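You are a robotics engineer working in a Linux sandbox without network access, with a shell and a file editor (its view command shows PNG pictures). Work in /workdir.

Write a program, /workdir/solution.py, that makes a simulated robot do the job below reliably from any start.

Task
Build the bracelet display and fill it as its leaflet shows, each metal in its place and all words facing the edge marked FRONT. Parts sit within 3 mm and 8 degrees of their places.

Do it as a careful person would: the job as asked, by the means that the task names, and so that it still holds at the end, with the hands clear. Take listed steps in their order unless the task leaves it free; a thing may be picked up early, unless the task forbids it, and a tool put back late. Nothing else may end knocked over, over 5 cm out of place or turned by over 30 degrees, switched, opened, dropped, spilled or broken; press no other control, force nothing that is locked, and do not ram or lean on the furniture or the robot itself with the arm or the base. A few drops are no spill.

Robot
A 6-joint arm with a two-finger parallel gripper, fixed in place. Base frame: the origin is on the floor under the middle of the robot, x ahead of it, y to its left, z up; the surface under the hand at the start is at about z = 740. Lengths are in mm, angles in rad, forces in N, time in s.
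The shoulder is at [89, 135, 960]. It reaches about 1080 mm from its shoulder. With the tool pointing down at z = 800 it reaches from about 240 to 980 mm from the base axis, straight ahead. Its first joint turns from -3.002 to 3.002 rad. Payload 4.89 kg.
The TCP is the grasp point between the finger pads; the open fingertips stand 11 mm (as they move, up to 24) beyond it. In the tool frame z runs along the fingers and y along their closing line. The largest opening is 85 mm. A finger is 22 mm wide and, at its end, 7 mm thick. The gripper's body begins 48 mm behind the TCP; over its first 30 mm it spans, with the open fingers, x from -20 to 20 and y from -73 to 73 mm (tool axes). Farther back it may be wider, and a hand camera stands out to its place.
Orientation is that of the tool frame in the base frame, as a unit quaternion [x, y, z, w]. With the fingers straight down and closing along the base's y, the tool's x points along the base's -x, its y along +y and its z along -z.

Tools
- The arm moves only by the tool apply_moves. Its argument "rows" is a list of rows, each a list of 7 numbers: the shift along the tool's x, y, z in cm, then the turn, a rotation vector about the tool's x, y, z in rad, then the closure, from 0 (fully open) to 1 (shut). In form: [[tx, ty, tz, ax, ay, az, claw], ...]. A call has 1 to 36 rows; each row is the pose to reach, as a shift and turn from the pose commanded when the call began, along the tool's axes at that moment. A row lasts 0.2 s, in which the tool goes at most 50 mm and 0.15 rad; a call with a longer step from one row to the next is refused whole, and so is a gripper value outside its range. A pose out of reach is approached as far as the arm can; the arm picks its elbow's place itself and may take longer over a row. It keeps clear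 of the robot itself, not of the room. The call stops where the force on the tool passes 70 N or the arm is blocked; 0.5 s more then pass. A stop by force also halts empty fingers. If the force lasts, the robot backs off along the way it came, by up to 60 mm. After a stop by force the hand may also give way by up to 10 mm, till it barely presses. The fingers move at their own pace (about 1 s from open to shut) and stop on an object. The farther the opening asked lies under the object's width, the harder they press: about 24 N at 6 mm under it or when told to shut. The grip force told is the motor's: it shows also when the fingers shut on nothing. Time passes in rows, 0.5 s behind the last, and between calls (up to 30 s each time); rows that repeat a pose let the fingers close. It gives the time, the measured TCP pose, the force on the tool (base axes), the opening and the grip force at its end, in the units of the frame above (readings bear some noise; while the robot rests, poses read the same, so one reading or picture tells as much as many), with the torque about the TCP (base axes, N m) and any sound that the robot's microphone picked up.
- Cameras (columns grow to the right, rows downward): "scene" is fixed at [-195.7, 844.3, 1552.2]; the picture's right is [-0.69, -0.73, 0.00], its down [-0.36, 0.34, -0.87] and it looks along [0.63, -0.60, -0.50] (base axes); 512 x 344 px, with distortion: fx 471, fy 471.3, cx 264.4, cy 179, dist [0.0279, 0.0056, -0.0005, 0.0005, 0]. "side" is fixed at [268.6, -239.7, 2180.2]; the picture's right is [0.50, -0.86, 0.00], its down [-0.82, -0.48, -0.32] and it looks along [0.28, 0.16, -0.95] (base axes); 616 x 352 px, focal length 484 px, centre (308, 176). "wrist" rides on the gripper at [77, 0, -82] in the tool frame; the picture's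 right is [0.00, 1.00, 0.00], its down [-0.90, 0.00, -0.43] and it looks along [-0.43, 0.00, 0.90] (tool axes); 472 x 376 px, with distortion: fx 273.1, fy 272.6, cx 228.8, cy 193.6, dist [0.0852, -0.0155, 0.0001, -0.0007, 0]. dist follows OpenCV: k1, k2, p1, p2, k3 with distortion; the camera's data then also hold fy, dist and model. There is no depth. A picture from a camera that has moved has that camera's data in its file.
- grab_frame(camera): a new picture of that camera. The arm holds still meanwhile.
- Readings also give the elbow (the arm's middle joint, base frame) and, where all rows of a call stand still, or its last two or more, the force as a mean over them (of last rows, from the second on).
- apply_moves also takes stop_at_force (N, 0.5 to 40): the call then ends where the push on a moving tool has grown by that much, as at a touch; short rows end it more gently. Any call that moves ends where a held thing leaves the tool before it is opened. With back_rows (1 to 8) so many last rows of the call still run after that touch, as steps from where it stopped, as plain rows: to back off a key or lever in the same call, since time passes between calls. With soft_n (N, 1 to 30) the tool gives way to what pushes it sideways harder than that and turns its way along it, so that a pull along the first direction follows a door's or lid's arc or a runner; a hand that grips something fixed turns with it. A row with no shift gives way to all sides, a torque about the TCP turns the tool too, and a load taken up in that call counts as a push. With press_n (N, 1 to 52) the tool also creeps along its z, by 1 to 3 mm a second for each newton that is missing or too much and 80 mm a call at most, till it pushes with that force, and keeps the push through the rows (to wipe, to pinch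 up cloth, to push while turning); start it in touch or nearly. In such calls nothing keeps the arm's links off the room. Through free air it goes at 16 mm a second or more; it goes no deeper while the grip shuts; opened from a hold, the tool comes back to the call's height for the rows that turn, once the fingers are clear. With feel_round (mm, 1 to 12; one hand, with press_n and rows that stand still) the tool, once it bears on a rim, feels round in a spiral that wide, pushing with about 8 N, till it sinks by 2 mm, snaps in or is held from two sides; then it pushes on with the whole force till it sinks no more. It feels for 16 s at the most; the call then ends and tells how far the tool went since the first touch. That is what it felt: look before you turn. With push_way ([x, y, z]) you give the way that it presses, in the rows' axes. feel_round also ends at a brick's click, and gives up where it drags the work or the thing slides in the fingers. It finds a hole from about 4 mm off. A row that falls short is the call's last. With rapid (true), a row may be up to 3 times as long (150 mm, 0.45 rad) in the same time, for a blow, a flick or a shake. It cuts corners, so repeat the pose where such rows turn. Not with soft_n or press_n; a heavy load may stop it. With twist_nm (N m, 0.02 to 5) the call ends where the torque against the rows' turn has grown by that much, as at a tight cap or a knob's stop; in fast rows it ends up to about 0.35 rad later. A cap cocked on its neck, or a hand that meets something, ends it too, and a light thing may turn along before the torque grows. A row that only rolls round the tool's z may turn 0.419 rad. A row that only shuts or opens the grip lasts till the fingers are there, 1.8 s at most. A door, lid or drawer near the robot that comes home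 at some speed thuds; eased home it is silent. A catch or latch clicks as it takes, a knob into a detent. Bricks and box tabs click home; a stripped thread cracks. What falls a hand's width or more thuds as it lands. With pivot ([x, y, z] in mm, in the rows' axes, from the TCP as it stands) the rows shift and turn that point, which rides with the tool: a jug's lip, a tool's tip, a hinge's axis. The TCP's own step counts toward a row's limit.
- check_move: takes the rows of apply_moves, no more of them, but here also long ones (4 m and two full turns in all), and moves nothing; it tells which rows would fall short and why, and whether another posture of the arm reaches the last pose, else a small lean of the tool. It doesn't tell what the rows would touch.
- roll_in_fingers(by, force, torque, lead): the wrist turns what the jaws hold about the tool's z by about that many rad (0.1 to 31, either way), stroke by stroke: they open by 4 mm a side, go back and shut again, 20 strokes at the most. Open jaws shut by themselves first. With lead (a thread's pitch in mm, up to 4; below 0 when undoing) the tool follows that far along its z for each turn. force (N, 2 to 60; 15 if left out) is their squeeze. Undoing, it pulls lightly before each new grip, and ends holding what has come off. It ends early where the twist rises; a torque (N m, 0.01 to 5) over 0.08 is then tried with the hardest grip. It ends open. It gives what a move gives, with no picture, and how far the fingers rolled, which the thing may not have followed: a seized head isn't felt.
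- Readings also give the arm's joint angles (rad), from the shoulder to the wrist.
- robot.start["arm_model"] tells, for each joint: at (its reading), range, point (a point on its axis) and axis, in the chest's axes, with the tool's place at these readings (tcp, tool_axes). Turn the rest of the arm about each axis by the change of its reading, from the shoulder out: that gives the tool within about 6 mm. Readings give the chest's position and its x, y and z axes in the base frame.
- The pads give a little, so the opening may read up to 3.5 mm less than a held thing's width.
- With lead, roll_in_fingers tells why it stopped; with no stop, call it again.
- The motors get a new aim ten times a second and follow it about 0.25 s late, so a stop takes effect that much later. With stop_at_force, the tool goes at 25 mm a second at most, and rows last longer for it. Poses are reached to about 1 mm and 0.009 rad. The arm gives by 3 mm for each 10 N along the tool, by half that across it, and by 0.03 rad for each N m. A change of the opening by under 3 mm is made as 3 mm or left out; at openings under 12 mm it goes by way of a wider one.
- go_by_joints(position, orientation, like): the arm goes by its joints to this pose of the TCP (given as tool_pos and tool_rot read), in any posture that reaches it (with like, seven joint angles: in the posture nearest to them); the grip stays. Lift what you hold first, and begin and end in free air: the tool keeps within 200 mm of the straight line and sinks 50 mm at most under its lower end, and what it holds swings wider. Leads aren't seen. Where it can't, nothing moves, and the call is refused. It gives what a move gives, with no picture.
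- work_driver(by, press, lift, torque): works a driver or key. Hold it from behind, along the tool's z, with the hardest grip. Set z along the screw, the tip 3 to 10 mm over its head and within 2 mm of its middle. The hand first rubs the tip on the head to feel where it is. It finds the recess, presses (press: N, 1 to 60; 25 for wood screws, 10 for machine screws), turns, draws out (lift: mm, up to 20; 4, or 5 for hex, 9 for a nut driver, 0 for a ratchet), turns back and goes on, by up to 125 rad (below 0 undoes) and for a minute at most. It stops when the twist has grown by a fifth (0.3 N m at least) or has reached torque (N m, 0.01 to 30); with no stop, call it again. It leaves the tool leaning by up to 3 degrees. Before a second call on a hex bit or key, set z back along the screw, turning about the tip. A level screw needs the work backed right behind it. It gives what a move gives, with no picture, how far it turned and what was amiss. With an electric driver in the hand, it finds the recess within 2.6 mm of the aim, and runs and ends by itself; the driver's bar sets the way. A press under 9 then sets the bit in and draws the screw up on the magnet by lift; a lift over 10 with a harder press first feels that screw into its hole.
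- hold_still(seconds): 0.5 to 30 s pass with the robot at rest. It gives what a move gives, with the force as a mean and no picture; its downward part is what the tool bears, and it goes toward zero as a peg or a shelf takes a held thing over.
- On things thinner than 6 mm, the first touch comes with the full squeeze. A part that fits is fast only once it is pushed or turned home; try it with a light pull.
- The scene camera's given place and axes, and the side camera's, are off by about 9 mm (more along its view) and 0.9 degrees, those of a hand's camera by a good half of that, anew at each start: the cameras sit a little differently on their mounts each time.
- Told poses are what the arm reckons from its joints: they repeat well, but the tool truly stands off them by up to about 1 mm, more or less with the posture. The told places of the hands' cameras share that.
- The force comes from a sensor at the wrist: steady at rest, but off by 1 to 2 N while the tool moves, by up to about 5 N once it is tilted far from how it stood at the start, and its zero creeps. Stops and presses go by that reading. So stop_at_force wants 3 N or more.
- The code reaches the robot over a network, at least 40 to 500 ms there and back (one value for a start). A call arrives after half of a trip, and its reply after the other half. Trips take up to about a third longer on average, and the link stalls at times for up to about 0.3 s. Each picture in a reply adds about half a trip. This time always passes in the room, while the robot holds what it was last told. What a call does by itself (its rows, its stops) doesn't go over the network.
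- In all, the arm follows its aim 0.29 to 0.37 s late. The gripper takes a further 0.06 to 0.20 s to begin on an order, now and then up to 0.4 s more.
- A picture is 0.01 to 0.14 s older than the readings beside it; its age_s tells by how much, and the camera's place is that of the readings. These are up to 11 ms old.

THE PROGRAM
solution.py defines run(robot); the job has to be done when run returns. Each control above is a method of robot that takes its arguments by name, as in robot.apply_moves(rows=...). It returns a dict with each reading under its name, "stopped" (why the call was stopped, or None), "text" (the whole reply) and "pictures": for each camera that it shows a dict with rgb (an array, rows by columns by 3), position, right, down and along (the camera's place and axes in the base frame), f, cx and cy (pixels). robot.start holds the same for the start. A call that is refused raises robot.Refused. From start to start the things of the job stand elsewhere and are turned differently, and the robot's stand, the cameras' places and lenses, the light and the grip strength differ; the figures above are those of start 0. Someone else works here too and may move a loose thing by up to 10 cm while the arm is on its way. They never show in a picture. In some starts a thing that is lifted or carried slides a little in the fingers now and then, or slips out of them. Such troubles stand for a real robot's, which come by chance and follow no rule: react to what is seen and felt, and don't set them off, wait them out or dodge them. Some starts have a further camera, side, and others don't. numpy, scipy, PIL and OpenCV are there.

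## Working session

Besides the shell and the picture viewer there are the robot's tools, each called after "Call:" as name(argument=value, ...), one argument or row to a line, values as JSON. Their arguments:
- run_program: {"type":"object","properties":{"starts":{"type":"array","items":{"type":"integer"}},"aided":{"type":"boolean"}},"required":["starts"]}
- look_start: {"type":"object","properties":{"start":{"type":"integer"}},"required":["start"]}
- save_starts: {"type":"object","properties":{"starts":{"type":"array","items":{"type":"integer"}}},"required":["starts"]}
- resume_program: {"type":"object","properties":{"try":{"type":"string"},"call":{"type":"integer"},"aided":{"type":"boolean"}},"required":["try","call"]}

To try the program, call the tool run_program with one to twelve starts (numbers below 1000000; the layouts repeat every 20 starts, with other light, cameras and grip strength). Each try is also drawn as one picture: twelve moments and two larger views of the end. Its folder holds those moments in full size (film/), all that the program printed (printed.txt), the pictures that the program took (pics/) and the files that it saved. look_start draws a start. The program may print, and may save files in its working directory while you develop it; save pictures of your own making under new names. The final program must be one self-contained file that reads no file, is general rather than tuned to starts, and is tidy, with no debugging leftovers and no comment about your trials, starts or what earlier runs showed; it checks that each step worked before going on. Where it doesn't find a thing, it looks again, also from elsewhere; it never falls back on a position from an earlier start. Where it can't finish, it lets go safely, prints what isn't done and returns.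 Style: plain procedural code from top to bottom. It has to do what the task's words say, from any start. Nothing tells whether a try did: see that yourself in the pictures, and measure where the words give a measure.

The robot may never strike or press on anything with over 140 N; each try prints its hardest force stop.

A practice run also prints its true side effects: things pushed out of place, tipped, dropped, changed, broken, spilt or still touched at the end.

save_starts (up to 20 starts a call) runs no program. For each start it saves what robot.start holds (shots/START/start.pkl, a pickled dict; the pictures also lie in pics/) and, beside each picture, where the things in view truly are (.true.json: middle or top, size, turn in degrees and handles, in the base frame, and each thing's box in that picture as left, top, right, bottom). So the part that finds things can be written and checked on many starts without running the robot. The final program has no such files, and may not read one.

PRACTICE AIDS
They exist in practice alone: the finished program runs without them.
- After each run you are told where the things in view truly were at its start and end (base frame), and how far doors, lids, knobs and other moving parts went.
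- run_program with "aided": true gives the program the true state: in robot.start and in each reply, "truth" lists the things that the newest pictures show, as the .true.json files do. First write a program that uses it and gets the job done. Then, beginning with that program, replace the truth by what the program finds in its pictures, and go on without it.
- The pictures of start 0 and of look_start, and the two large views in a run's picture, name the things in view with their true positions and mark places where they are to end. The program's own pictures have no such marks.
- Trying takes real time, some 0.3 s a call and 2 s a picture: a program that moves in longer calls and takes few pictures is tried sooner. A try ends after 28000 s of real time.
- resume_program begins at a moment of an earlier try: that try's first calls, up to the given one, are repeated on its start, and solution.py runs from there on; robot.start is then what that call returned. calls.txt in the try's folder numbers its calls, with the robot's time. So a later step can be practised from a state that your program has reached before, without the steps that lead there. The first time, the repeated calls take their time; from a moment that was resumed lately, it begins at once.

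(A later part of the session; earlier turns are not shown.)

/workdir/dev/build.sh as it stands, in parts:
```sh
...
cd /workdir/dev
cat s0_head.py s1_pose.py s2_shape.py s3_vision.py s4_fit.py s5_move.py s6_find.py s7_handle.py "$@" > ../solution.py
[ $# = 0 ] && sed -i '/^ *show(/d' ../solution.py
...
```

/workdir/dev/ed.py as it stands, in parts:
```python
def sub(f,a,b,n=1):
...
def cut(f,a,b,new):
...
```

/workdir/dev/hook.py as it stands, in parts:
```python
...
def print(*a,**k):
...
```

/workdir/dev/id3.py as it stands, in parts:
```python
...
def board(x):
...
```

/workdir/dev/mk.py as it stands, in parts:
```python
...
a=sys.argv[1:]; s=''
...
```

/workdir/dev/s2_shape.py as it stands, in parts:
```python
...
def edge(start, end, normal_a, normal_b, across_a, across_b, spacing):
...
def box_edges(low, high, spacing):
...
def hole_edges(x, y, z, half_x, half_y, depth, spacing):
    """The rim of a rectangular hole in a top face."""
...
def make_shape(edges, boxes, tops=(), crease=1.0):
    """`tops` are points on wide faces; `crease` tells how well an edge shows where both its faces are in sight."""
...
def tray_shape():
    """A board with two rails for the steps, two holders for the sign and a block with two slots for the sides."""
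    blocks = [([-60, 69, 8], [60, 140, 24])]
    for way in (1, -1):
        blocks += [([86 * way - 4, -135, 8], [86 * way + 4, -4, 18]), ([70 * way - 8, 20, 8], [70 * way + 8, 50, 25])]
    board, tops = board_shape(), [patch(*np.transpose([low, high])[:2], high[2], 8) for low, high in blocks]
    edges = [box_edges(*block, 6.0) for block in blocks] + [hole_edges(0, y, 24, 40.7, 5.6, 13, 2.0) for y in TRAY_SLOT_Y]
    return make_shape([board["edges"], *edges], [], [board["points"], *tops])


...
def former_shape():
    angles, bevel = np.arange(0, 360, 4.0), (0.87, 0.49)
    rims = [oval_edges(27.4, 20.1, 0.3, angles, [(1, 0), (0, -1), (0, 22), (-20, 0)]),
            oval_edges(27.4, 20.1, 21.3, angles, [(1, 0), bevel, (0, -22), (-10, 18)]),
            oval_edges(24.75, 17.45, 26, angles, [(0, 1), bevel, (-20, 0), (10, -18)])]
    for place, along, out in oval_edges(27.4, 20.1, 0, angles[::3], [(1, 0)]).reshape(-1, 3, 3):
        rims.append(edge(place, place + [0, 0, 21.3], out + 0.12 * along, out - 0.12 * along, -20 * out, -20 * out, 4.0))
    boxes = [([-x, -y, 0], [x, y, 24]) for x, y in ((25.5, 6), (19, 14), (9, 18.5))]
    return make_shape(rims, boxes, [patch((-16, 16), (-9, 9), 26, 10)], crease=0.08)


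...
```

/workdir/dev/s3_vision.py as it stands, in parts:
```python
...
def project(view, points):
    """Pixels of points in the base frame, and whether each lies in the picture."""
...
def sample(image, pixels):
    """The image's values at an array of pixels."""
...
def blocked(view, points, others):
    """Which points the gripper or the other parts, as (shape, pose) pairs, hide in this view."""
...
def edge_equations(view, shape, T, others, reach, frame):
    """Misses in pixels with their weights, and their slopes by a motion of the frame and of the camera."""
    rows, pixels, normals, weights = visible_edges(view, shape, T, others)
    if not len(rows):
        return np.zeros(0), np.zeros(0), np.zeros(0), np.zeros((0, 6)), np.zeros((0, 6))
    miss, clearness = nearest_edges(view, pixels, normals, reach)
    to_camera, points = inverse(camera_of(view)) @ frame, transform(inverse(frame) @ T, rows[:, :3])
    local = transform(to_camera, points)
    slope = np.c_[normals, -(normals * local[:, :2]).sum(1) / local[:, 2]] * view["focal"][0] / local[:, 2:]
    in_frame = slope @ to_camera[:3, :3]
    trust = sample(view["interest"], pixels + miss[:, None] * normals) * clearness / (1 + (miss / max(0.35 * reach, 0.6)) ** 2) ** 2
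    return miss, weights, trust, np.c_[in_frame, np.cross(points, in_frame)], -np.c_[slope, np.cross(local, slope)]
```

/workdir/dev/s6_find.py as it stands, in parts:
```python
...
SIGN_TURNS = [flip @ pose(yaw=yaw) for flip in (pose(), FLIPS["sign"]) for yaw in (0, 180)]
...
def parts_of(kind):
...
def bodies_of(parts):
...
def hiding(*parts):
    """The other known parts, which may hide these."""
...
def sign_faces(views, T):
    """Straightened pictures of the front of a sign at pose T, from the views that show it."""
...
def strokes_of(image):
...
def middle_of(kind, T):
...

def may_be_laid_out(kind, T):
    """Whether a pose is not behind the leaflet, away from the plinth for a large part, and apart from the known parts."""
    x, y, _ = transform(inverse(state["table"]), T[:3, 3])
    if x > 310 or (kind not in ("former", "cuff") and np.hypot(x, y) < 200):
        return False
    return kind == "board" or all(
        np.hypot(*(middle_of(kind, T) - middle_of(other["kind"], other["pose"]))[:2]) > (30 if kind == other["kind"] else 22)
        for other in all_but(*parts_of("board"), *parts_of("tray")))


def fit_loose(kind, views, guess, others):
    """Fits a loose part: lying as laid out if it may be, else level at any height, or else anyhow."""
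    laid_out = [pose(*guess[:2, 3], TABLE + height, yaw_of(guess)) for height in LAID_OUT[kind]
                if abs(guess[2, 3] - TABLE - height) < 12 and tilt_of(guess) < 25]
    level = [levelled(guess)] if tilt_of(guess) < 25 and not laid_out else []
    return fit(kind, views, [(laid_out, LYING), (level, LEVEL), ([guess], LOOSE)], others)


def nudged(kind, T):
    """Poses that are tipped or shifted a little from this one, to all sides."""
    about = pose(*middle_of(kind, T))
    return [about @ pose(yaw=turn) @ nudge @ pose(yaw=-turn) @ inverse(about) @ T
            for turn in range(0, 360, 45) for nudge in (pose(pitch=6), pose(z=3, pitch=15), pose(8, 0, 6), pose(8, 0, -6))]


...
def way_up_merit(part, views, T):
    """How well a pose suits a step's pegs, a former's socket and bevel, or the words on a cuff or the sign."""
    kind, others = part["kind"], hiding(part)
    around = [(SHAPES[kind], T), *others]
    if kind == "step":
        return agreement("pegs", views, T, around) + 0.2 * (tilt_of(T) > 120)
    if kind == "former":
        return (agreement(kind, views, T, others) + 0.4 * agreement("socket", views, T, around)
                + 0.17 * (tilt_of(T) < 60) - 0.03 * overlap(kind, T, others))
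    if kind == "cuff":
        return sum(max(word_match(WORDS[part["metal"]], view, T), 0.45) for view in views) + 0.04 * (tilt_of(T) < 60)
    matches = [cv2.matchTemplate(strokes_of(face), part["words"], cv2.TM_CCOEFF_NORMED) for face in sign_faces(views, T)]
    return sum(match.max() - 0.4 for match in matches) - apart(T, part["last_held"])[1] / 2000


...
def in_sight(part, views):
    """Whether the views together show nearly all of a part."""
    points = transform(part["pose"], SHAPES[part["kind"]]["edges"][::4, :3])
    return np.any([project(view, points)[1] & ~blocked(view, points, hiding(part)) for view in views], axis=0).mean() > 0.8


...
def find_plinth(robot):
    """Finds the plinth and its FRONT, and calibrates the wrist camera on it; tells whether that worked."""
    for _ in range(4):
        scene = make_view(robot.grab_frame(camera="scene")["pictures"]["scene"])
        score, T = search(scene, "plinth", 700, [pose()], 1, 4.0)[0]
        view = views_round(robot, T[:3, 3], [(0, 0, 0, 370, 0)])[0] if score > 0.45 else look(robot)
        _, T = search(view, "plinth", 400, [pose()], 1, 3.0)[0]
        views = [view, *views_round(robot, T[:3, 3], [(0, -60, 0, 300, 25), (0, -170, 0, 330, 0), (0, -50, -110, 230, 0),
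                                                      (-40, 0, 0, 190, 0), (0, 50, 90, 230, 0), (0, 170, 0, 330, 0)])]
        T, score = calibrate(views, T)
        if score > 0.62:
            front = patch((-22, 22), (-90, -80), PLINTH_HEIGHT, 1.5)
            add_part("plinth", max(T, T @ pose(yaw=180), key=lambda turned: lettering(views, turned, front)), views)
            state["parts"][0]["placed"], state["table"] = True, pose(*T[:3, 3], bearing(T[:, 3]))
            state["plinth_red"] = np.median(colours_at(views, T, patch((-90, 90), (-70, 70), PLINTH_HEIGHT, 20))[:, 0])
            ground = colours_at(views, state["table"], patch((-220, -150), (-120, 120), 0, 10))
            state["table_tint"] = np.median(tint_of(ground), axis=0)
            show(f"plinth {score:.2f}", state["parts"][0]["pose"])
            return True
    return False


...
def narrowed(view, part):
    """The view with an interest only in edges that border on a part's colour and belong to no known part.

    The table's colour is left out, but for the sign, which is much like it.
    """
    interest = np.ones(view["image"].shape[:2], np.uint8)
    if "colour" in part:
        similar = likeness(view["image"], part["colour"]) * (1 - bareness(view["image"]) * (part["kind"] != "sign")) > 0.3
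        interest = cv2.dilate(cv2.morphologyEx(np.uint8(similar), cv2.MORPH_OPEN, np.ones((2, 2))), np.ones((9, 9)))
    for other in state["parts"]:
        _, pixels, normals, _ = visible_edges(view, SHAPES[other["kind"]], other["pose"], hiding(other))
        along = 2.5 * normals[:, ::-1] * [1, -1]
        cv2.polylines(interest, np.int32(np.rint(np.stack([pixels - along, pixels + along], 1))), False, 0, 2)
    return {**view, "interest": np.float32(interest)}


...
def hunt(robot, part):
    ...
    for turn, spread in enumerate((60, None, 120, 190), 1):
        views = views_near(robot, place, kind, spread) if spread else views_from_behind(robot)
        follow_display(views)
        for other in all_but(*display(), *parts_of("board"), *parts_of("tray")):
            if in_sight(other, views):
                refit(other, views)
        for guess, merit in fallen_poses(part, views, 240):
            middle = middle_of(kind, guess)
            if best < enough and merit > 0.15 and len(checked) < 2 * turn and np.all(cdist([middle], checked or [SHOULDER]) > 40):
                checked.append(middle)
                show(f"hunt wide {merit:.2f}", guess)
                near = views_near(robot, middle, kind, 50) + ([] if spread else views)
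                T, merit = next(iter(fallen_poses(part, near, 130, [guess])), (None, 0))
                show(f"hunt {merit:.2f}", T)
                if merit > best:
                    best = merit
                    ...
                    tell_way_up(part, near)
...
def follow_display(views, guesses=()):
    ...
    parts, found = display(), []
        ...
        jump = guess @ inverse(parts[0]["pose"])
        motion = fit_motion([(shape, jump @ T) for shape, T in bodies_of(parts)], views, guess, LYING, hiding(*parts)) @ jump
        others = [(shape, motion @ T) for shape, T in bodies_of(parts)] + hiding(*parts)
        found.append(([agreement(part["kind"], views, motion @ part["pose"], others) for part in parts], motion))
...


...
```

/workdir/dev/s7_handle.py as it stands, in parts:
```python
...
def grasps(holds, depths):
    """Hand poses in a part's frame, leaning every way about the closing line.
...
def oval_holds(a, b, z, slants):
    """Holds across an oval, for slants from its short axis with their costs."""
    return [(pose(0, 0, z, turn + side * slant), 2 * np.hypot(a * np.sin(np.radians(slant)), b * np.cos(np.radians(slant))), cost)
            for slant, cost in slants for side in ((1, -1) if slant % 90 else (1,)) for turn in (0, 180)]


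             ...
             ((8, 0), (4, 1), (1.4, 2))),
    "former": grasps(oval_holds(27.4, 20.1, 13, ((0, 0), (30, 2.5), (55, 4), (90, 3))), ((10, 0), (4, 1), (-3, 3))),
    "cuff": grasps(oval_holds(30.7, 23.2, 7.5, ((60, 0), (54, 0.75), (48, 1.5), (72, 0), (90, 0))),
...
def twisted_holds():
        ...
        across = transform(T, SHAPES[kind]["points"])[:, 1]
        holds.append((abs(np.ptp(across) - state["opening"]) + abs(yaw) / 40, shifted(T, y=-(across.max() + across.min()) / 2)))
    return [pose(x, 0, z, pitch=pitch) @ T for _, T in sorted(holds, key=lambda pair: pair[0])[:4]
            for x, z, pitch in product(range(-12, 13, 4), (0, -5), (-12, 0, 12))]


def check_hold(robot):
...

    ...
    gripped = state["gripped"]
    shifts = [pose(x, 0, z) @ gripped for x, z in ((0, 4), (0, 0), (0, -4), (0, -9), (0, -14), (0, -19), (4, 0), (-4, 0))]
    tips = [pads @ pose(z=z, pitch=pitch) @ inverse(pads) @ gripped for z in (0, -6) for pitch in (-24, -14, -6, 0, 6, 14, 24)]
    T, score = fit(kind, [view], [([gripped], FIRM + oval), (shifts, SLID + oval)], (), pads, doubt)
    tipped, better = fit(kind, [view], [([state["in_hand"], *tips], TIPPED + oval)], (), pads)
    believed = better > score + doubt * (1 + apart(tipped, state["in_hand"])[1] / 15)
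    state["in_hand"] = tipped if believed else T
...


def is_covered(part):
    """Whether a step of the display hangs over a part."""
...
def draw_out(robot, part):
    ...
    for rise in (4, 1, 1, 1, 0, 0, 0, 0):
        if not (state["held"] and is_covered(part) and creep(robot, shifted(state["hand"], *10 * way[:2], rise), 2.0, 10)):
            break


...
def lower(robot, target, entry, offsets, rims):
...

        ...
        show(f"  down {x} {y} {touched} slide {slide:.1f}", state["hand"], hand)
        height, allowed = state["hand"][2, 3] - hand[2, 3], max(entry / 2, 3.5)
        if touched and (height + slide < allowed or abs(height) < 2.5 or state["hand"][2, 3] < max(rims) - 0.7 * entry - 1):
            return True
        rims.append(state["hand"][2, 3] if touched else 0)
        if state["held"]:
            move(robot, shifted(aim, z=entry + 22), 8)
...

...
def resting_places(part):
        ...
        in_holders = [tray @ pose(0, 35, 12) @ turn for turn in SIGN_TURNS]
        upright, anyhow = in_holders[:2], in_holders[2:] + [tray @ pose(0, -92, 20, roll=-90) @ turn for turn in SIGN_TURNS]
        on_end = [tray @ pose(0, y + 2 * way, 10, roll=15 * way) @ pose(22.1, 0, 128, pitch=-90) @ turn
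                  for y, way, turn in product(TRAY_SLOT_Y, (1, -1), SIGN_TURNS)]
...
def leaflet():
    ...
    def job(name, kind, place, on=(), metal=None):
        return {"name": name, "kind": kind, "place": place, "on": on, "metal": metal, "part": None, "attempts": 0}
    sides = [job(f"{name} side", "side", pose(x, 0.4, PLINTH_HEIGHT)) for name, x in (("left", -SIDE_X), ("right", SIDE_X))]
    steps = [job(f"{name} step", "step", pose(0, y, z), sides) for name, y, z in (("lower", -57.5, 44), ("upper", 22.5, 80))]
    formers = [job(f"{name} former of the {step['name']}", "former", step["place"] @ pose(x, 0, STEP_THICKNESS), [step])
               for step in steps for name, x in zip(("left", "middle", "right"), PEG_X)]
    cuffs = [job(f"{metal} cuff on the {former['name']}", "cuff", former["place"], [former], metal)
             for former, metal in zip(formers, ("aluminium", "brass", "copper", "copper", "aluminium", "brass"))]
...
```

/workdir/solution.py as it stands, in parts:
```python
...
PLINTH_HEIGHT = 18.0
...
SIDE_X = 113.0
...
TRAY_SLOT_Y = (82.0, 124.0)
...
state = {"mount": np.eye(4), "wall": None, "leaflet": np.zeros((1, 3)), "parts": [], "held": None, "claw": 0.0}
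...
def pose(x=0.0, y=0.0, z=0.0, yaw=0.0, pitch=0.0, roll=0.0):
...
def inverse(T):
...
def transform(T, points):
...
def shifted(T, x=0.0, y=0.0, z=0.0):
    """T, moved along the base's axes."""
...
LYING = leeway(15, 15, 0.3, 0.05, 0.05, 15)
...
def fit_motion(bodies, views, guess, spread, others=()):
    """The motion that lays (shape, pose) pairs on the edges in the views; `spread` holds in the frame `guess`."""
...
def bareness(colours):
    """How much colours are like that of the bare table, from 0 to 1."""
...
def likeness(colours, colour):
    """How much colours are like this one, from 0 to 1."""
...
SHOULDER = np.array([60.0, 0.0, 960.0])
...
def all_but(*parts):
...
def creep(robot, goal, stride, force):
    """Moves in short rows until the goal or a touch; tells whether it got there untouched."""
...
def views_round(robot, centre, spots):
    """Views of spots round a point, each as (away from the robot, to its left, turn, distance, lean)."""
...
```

```bash
cd /workdir/dev; cp ../solution.py old/pre_tidy.py; cat > e26.py <<'E'
from ed import *
sub('s2_shape.py','''    edges = [box_edges(*block, 6.0) for block in blocks] + [hole_edges(0, y, 24, 40.7, 5.6, 13, 2.0) for y in TRAY_SLOT_Y]
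    return make_shape([board["edges"], *edges], [], [board["points"], *tops])''','''    edges = [box_edges(*block, 6.0) for block in blocks]
    slots = [hole_edges(0, y, 24, 40.7, 5.6, 13, 2.0) for y in TRAY_SLOT_Y]
    return make_shape([board["edges"], *edges, *slots], [], [board["points"], *tops])''')
sub('s2_shape.py','''        rims.append(edge(place, place + [0, 0, 21.3], out + 0.12 * along, out - 0.12 * along, -20 * out, -20 * out, 4.0))''',
'''        normals = out + 0.12 * along, out - 0.12 * along
        rims.append(edge(place, place + [0, 0, 21.3], *normals, -20 * out, -20 * out, 4.0))''')
sub('s3_vision.py','''    trust = sample(view["interest"], pixels + miss[:, None] * normals) * clearness / (1 + (miss / max(0.35 * reach, 0.6)) ** 2) ** 2
''','''    interest = sample(view["interest"], pixels + miss[:, None] * normals)
    trust = interest * clearness / (1 + (miss / max(0.35 * reach, 0.6)) ** 2) ** 2
''')
cut('s6_find.py','def may_be_laid_out','def fit_loose','''def may_be_laid_out(kind, T):
    """Whether a pose isn't behind the leaflet, is off the plinth for a large part, and apart from the known parts."""
    x, y, _ = transform(inverse(state["table"]), T[:3, 3])
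    if x > 310 or (kind not in ("former", "cuff") and np.hypot(x, y) < 200):
        return False
    for other in all_but(*parts_of("board"), *parts_of("tray")):
        distance = np.hypot(*(middle_of(kind, T) - middle_of(other["kind"], other["pose"]))[:2])
        if kind != "board" and distance < (30 if kind == other["kind"] else 22):
            return False
    return True


''')
sub('s6_find.py','''    about = pose(*middle_of(kind, T))
    return [about @ pose(yaw=turn) @ nudge @ pose(yaw=-turn) @ inverse(about) @ T
            for turn in range(0, 360, 45) for nudge in (pose(pitch=6), pose(z=3, pitch=15), pose(8, 0, 6), pose(8, 0, -6))]''',
'''    about, nudges = pose(*middle_of(kind, T)), (pose(pitch=6), pose(z=3, pitch=15), pose(8, 0, 6), pose(8, 0, -6))
    return [about @ pose(yaw=turn) @ nudge @ pose(yaw=-turn) @ inverse(about) @ T
            for turn in range(0, 360, 45) for nudge in nudges]''')
sub('s6_find.py','''    matches = [cv2.matchTemplate(strokes_of(face), part["words"], cv2.TM_CCOEFF_NORMED) for face in sign_faces(views, T)]''',
'''    matches = [cv2.matchTemplate(strokes_of(face), part["words"], cv2.TM_CCOEFF_NORMED)
               for face in sign_faces(views, T)]''')
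sub('s6_find.py','''    return np.any([project(view, points)[1] & ~blocked(view, points, hiding(part)) for view in views], axis=0).mean() > 0.8''',
'''    seen = [project(view, points)[1] & ~blocked(view, points, hiding(part)) for view in views]
    return np.any(seen, axis=0).mean() > 0.8''')
sub('s6_find.py','''        views = [view, *views_round(robot, T[:3, 3], [(0, -60, 0, 300, 25), (0, -170, 0, 330, 0), (0, -50, -110, 230, 0),
                                                      (-40, 0, 0, 190, 0), (0, 50, 90, 230, 0), (0, 170, 0, 330, 0)])]''',
'''        views = [view, *views_round(robot, T[:3, 3], [
            (0, -60, 0, 300, 25), (0, -170, 0, 330, 0), (0, -50, -110, 230, 0),
            (-40, 0, 0, 190, 0), (0, 50, 90, 230, 0), (0, 170, 0, 330, 0)])]''')
sub('s6_find.py','''        similar = likeness(view["image"], part["colour"]) * (1 - bareness(view["image"]) * (part["kind"] != "sign")) > 0.3
''','''        bare = bareness(view["image"]) * (part["kind"] != "sign")
        similar = likeness(view["image"], part["colour"]) * (1 - bare) > 0.3
''')
sub('s6_find.py','''            if best < enough and merit > 0.15 and len(checked) < 2 * turn and np.all(cdist([middle], checked or [SHOULDER]) > 40):
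''','''            is_new = all(np.linalg.norm(middle - other) > 40 for other in checked)
            if is_new and best < enough and merit > 0.15 and len(checked) < 2 * turn:
''')
sub('s6_find.py','''        motion = fit_motion([(shape, jump @ T) for shape, T in bodies_of(parts)], views, guess, LYING, hiding(*parts)) @ jump
''','''        bodies = [(shape, jump @ T) for shape, T in bodies_of(parts)]
        motion = fit_motion(bodies, views, guess, LYING, hiding(*parts)) @ jump
''')
cut('s7_handle.py','''    return [(pose(0, 0, z, turn + side * slant)''','''    "former": grasps(oval''','''    holds = []
    for slant, cost in slants:
        width = 2 * np.hypot(a * np.sin(np.radians(slant)), b * np.cos(np.radians(slant)))
        holds += [(pose(0, 0, z, turn + side * slant), width, cost)
                  for side in ((1, -1) if slant % 90 else (1,)) for turn in (0, 180)]
    return holds


GRASPS = {
    "side": grasps([(pose(0, 22, 53, 90), 10, 0), (pose(0, 22, 53, -90), 10, 5)], ((17, 0), (9, 1.5)))
    + grasps([(pose(0, 74.5, 88, yaw), 26, 8) for yaw in (0, 180)], ((4, 0), (-2.5, 0.5), (-5.5, 1), (-9, 3)))
    + grasps([(pose(0, y, z, roll=roll), width, cost) for roll in (90, -90)
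              for y, z, width, cost in ((-3, 24.6, 75.2, 7), (-27, 6.5, 38.9, 7), (-57.5, 16.8, 33.6, 9))],
             ((4, 0), (1, 2))),
    "step": grasps([(pose(x, 0, 4.5, yaw), 54, abs(x) / 12) for x in (0, -34, 34, -68, 68) for yaw in (0, 180)],
                   ((11, 0), (3.5, 1.5), (1.5, 3)))
    + grasps([(pose(x, 0, 4.5, yaw), 54, 12) for x in (-98, 98) for yaw in (0, 180)], ((8, 0), (2, 2)))
    + grasps([(pose(0, y, 12.5, yaw), 16.2, 9 + abs(y) / 3) for y in (0, -7, 7) for yaw in (90, -90)],
             ((2.2, 0), (-2, 3))),
    "sign": grasps([(pose(x, 0, z, yaw), 4, abs(x) / 10 + (z < 22))
                    for x, z, yaw in product((0, -45, 45), (33, 11), (0, 180))], ((19, 0), (7, 1.5), (-2, 4)))
    + grasps([(pose(x, 0, 22.1, roll=roll), 44.2, abs(x) / 10) for x in (0, -35, 35, -70, 70) for roll in (90, -90)],
             ((8, 0), (4, 1), (1.4, 2))),
''')
sub('s7_handle.py','''        holds.append((abs(np.ptp(across) - state["opening"]) + abs(yaw) / 40, shifted(T, y=-(across.max() + across.min()) / 2)))
''','''        misfit = abs(np.ptp(across) - state["opening"]) + abs(yaw) / 40
        holds.append((misfit, shifted(T, y=-(across.max() + across.min()) / 2)))
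''')
sub('s7_handle.py','''    shifts = [pose(x, 0, z) @ gripped for x, z in ((0, 4), (0, 0), (0, -4), (0, -9), (0, -14), (0, -19), (4, 0), (-4, 0))]
    tips = [pads @ pose(z=z, pitch=pitch) @ inverse(pads) @ gripped for z in (0, -6) for pitch in (-24, -14, -6, 0, 6, 14, 24)]
''','''    shifts = [pose(x, 0, z) @ gripped
              for x, z in ((0, 4), (0, 0), (0, -4), (0, -9), (0, -14), (0, -19), (4, 0), (-4, 0))]
    tips = [pads @ pose(z=z, pitch=pitch) @ inverse(pads) @ gripped
            for z in (0, -6) for pitch in (-24, -14, -6, 0, 6, 14, 24)]
''')
sub('s7_handle.py','''        if not (state["held"] and is_covered(part) and creep(robot, shifted(state["hand"], *10 * way[:2], rise), 2.0, 10)):
''','''        goal = shifted(state["hand"], *10 * way[:2], rise)
        if not (state["held"] and is_covered(part) and creep(robot, goal, 2.0, 10)):
''')
sub('s7_handle.py','''        height, allowed = state["hand"][2, 3] - hand[2, 3], max(entry / 2, 3.5)
        if touched and (height + slide < allowed or abs(height) < 2.5 or state["hand"][2, 3] < max(rims) - 0.7 * entry - 1):
            return True
        rims.append(state["hand"][2, 3] if touched else 0)
''','''        reached = state["hand"][2, 3]
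        height, allowed = reached - hand[2, 3], max(entry / 2, 3.5)
        if touched and (height + slide < allowed or abs(height) < 2.5 or reached < max(rims) - 0.7 * entry - 1):
            return True
        rims.append(reached if touched else 0)
''')
sub('s7_handle.py','''        upright, anyhow = in_holders[:2], in_holders[2:] + [tray @ pose(0, -92, 20, roll=-90) @ turn for turn in SIGN_TURNS]
''','''        on_rails = [tray @ pose(0, -92, 20, roll=-90) @ turn for turn in SIGN_TURNS]
        upright, anyhow = in_holders[:2], in_holders[2:] + on_rails
''')
sub('s7_handle.py','''    sides = [job(f"{name} side", "side", pose(x, 0.4, PLINTH_HEIGHT)) for name, x in (("left", -SIDE_X), ("right", SIDE_X))]
    steps = [job(f"{name} step", "step", pose(0, y, z), sides) for name, y, z in (("lower", -57.5, 44), ("upper", 22.5, 80))]
''','''    sides = [job(f"{name} side", "side", pose(x, 0.4, PLINTH_HEIGHT))
             for name, x in (("left", -SIDE_X), ("right", SIDE_X))]
    steps = [job(f"{name} step", "step", pose(0, y, z), sides)
             for name, y, z in (("lower", -57.5, 44), ("upper", 22.5, 80))]
''')
E
python3 e26.py; ./build.sh; python3 lint.py; python3 - <<'E'
import numpy as np,re
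A={};B={}
exec(open('/workdir/dev/old/pre_tidy.py').read(),A); exec(open('/workdir/solution.py').read(),B)
print(all(np.allclose(A['SHAPES'][k][f],B['SHAPES'][k][f]) for k in A['SHAPES'] for f in ('edges','boxes','points')))
print(all(len(A['GRASPS'][k])==len(B['GRASPS'][k]) and all(np.allclose(a[f],b[f]) for a,b in zip(A['GRASPS'][k],B['GRASPS'][k]) for f in a) for k in A['GRASPS']))
s=open('/workdir/solution.py').read()
for m in re.finditer(r'(\n+)# -{20}',s): print(len(m.group(1)),end=' ')
E
python3 mk.py
```

```text
1966 ../solution.py
{'claw': 2, 'tool_in_camera': 2, 'plinth_red': 2, 'front_views': 2}
95353 chars
True
True
3 3 3 3 3 3 3 3 3 3 3 3 3 3 2071 ../solution.py
```

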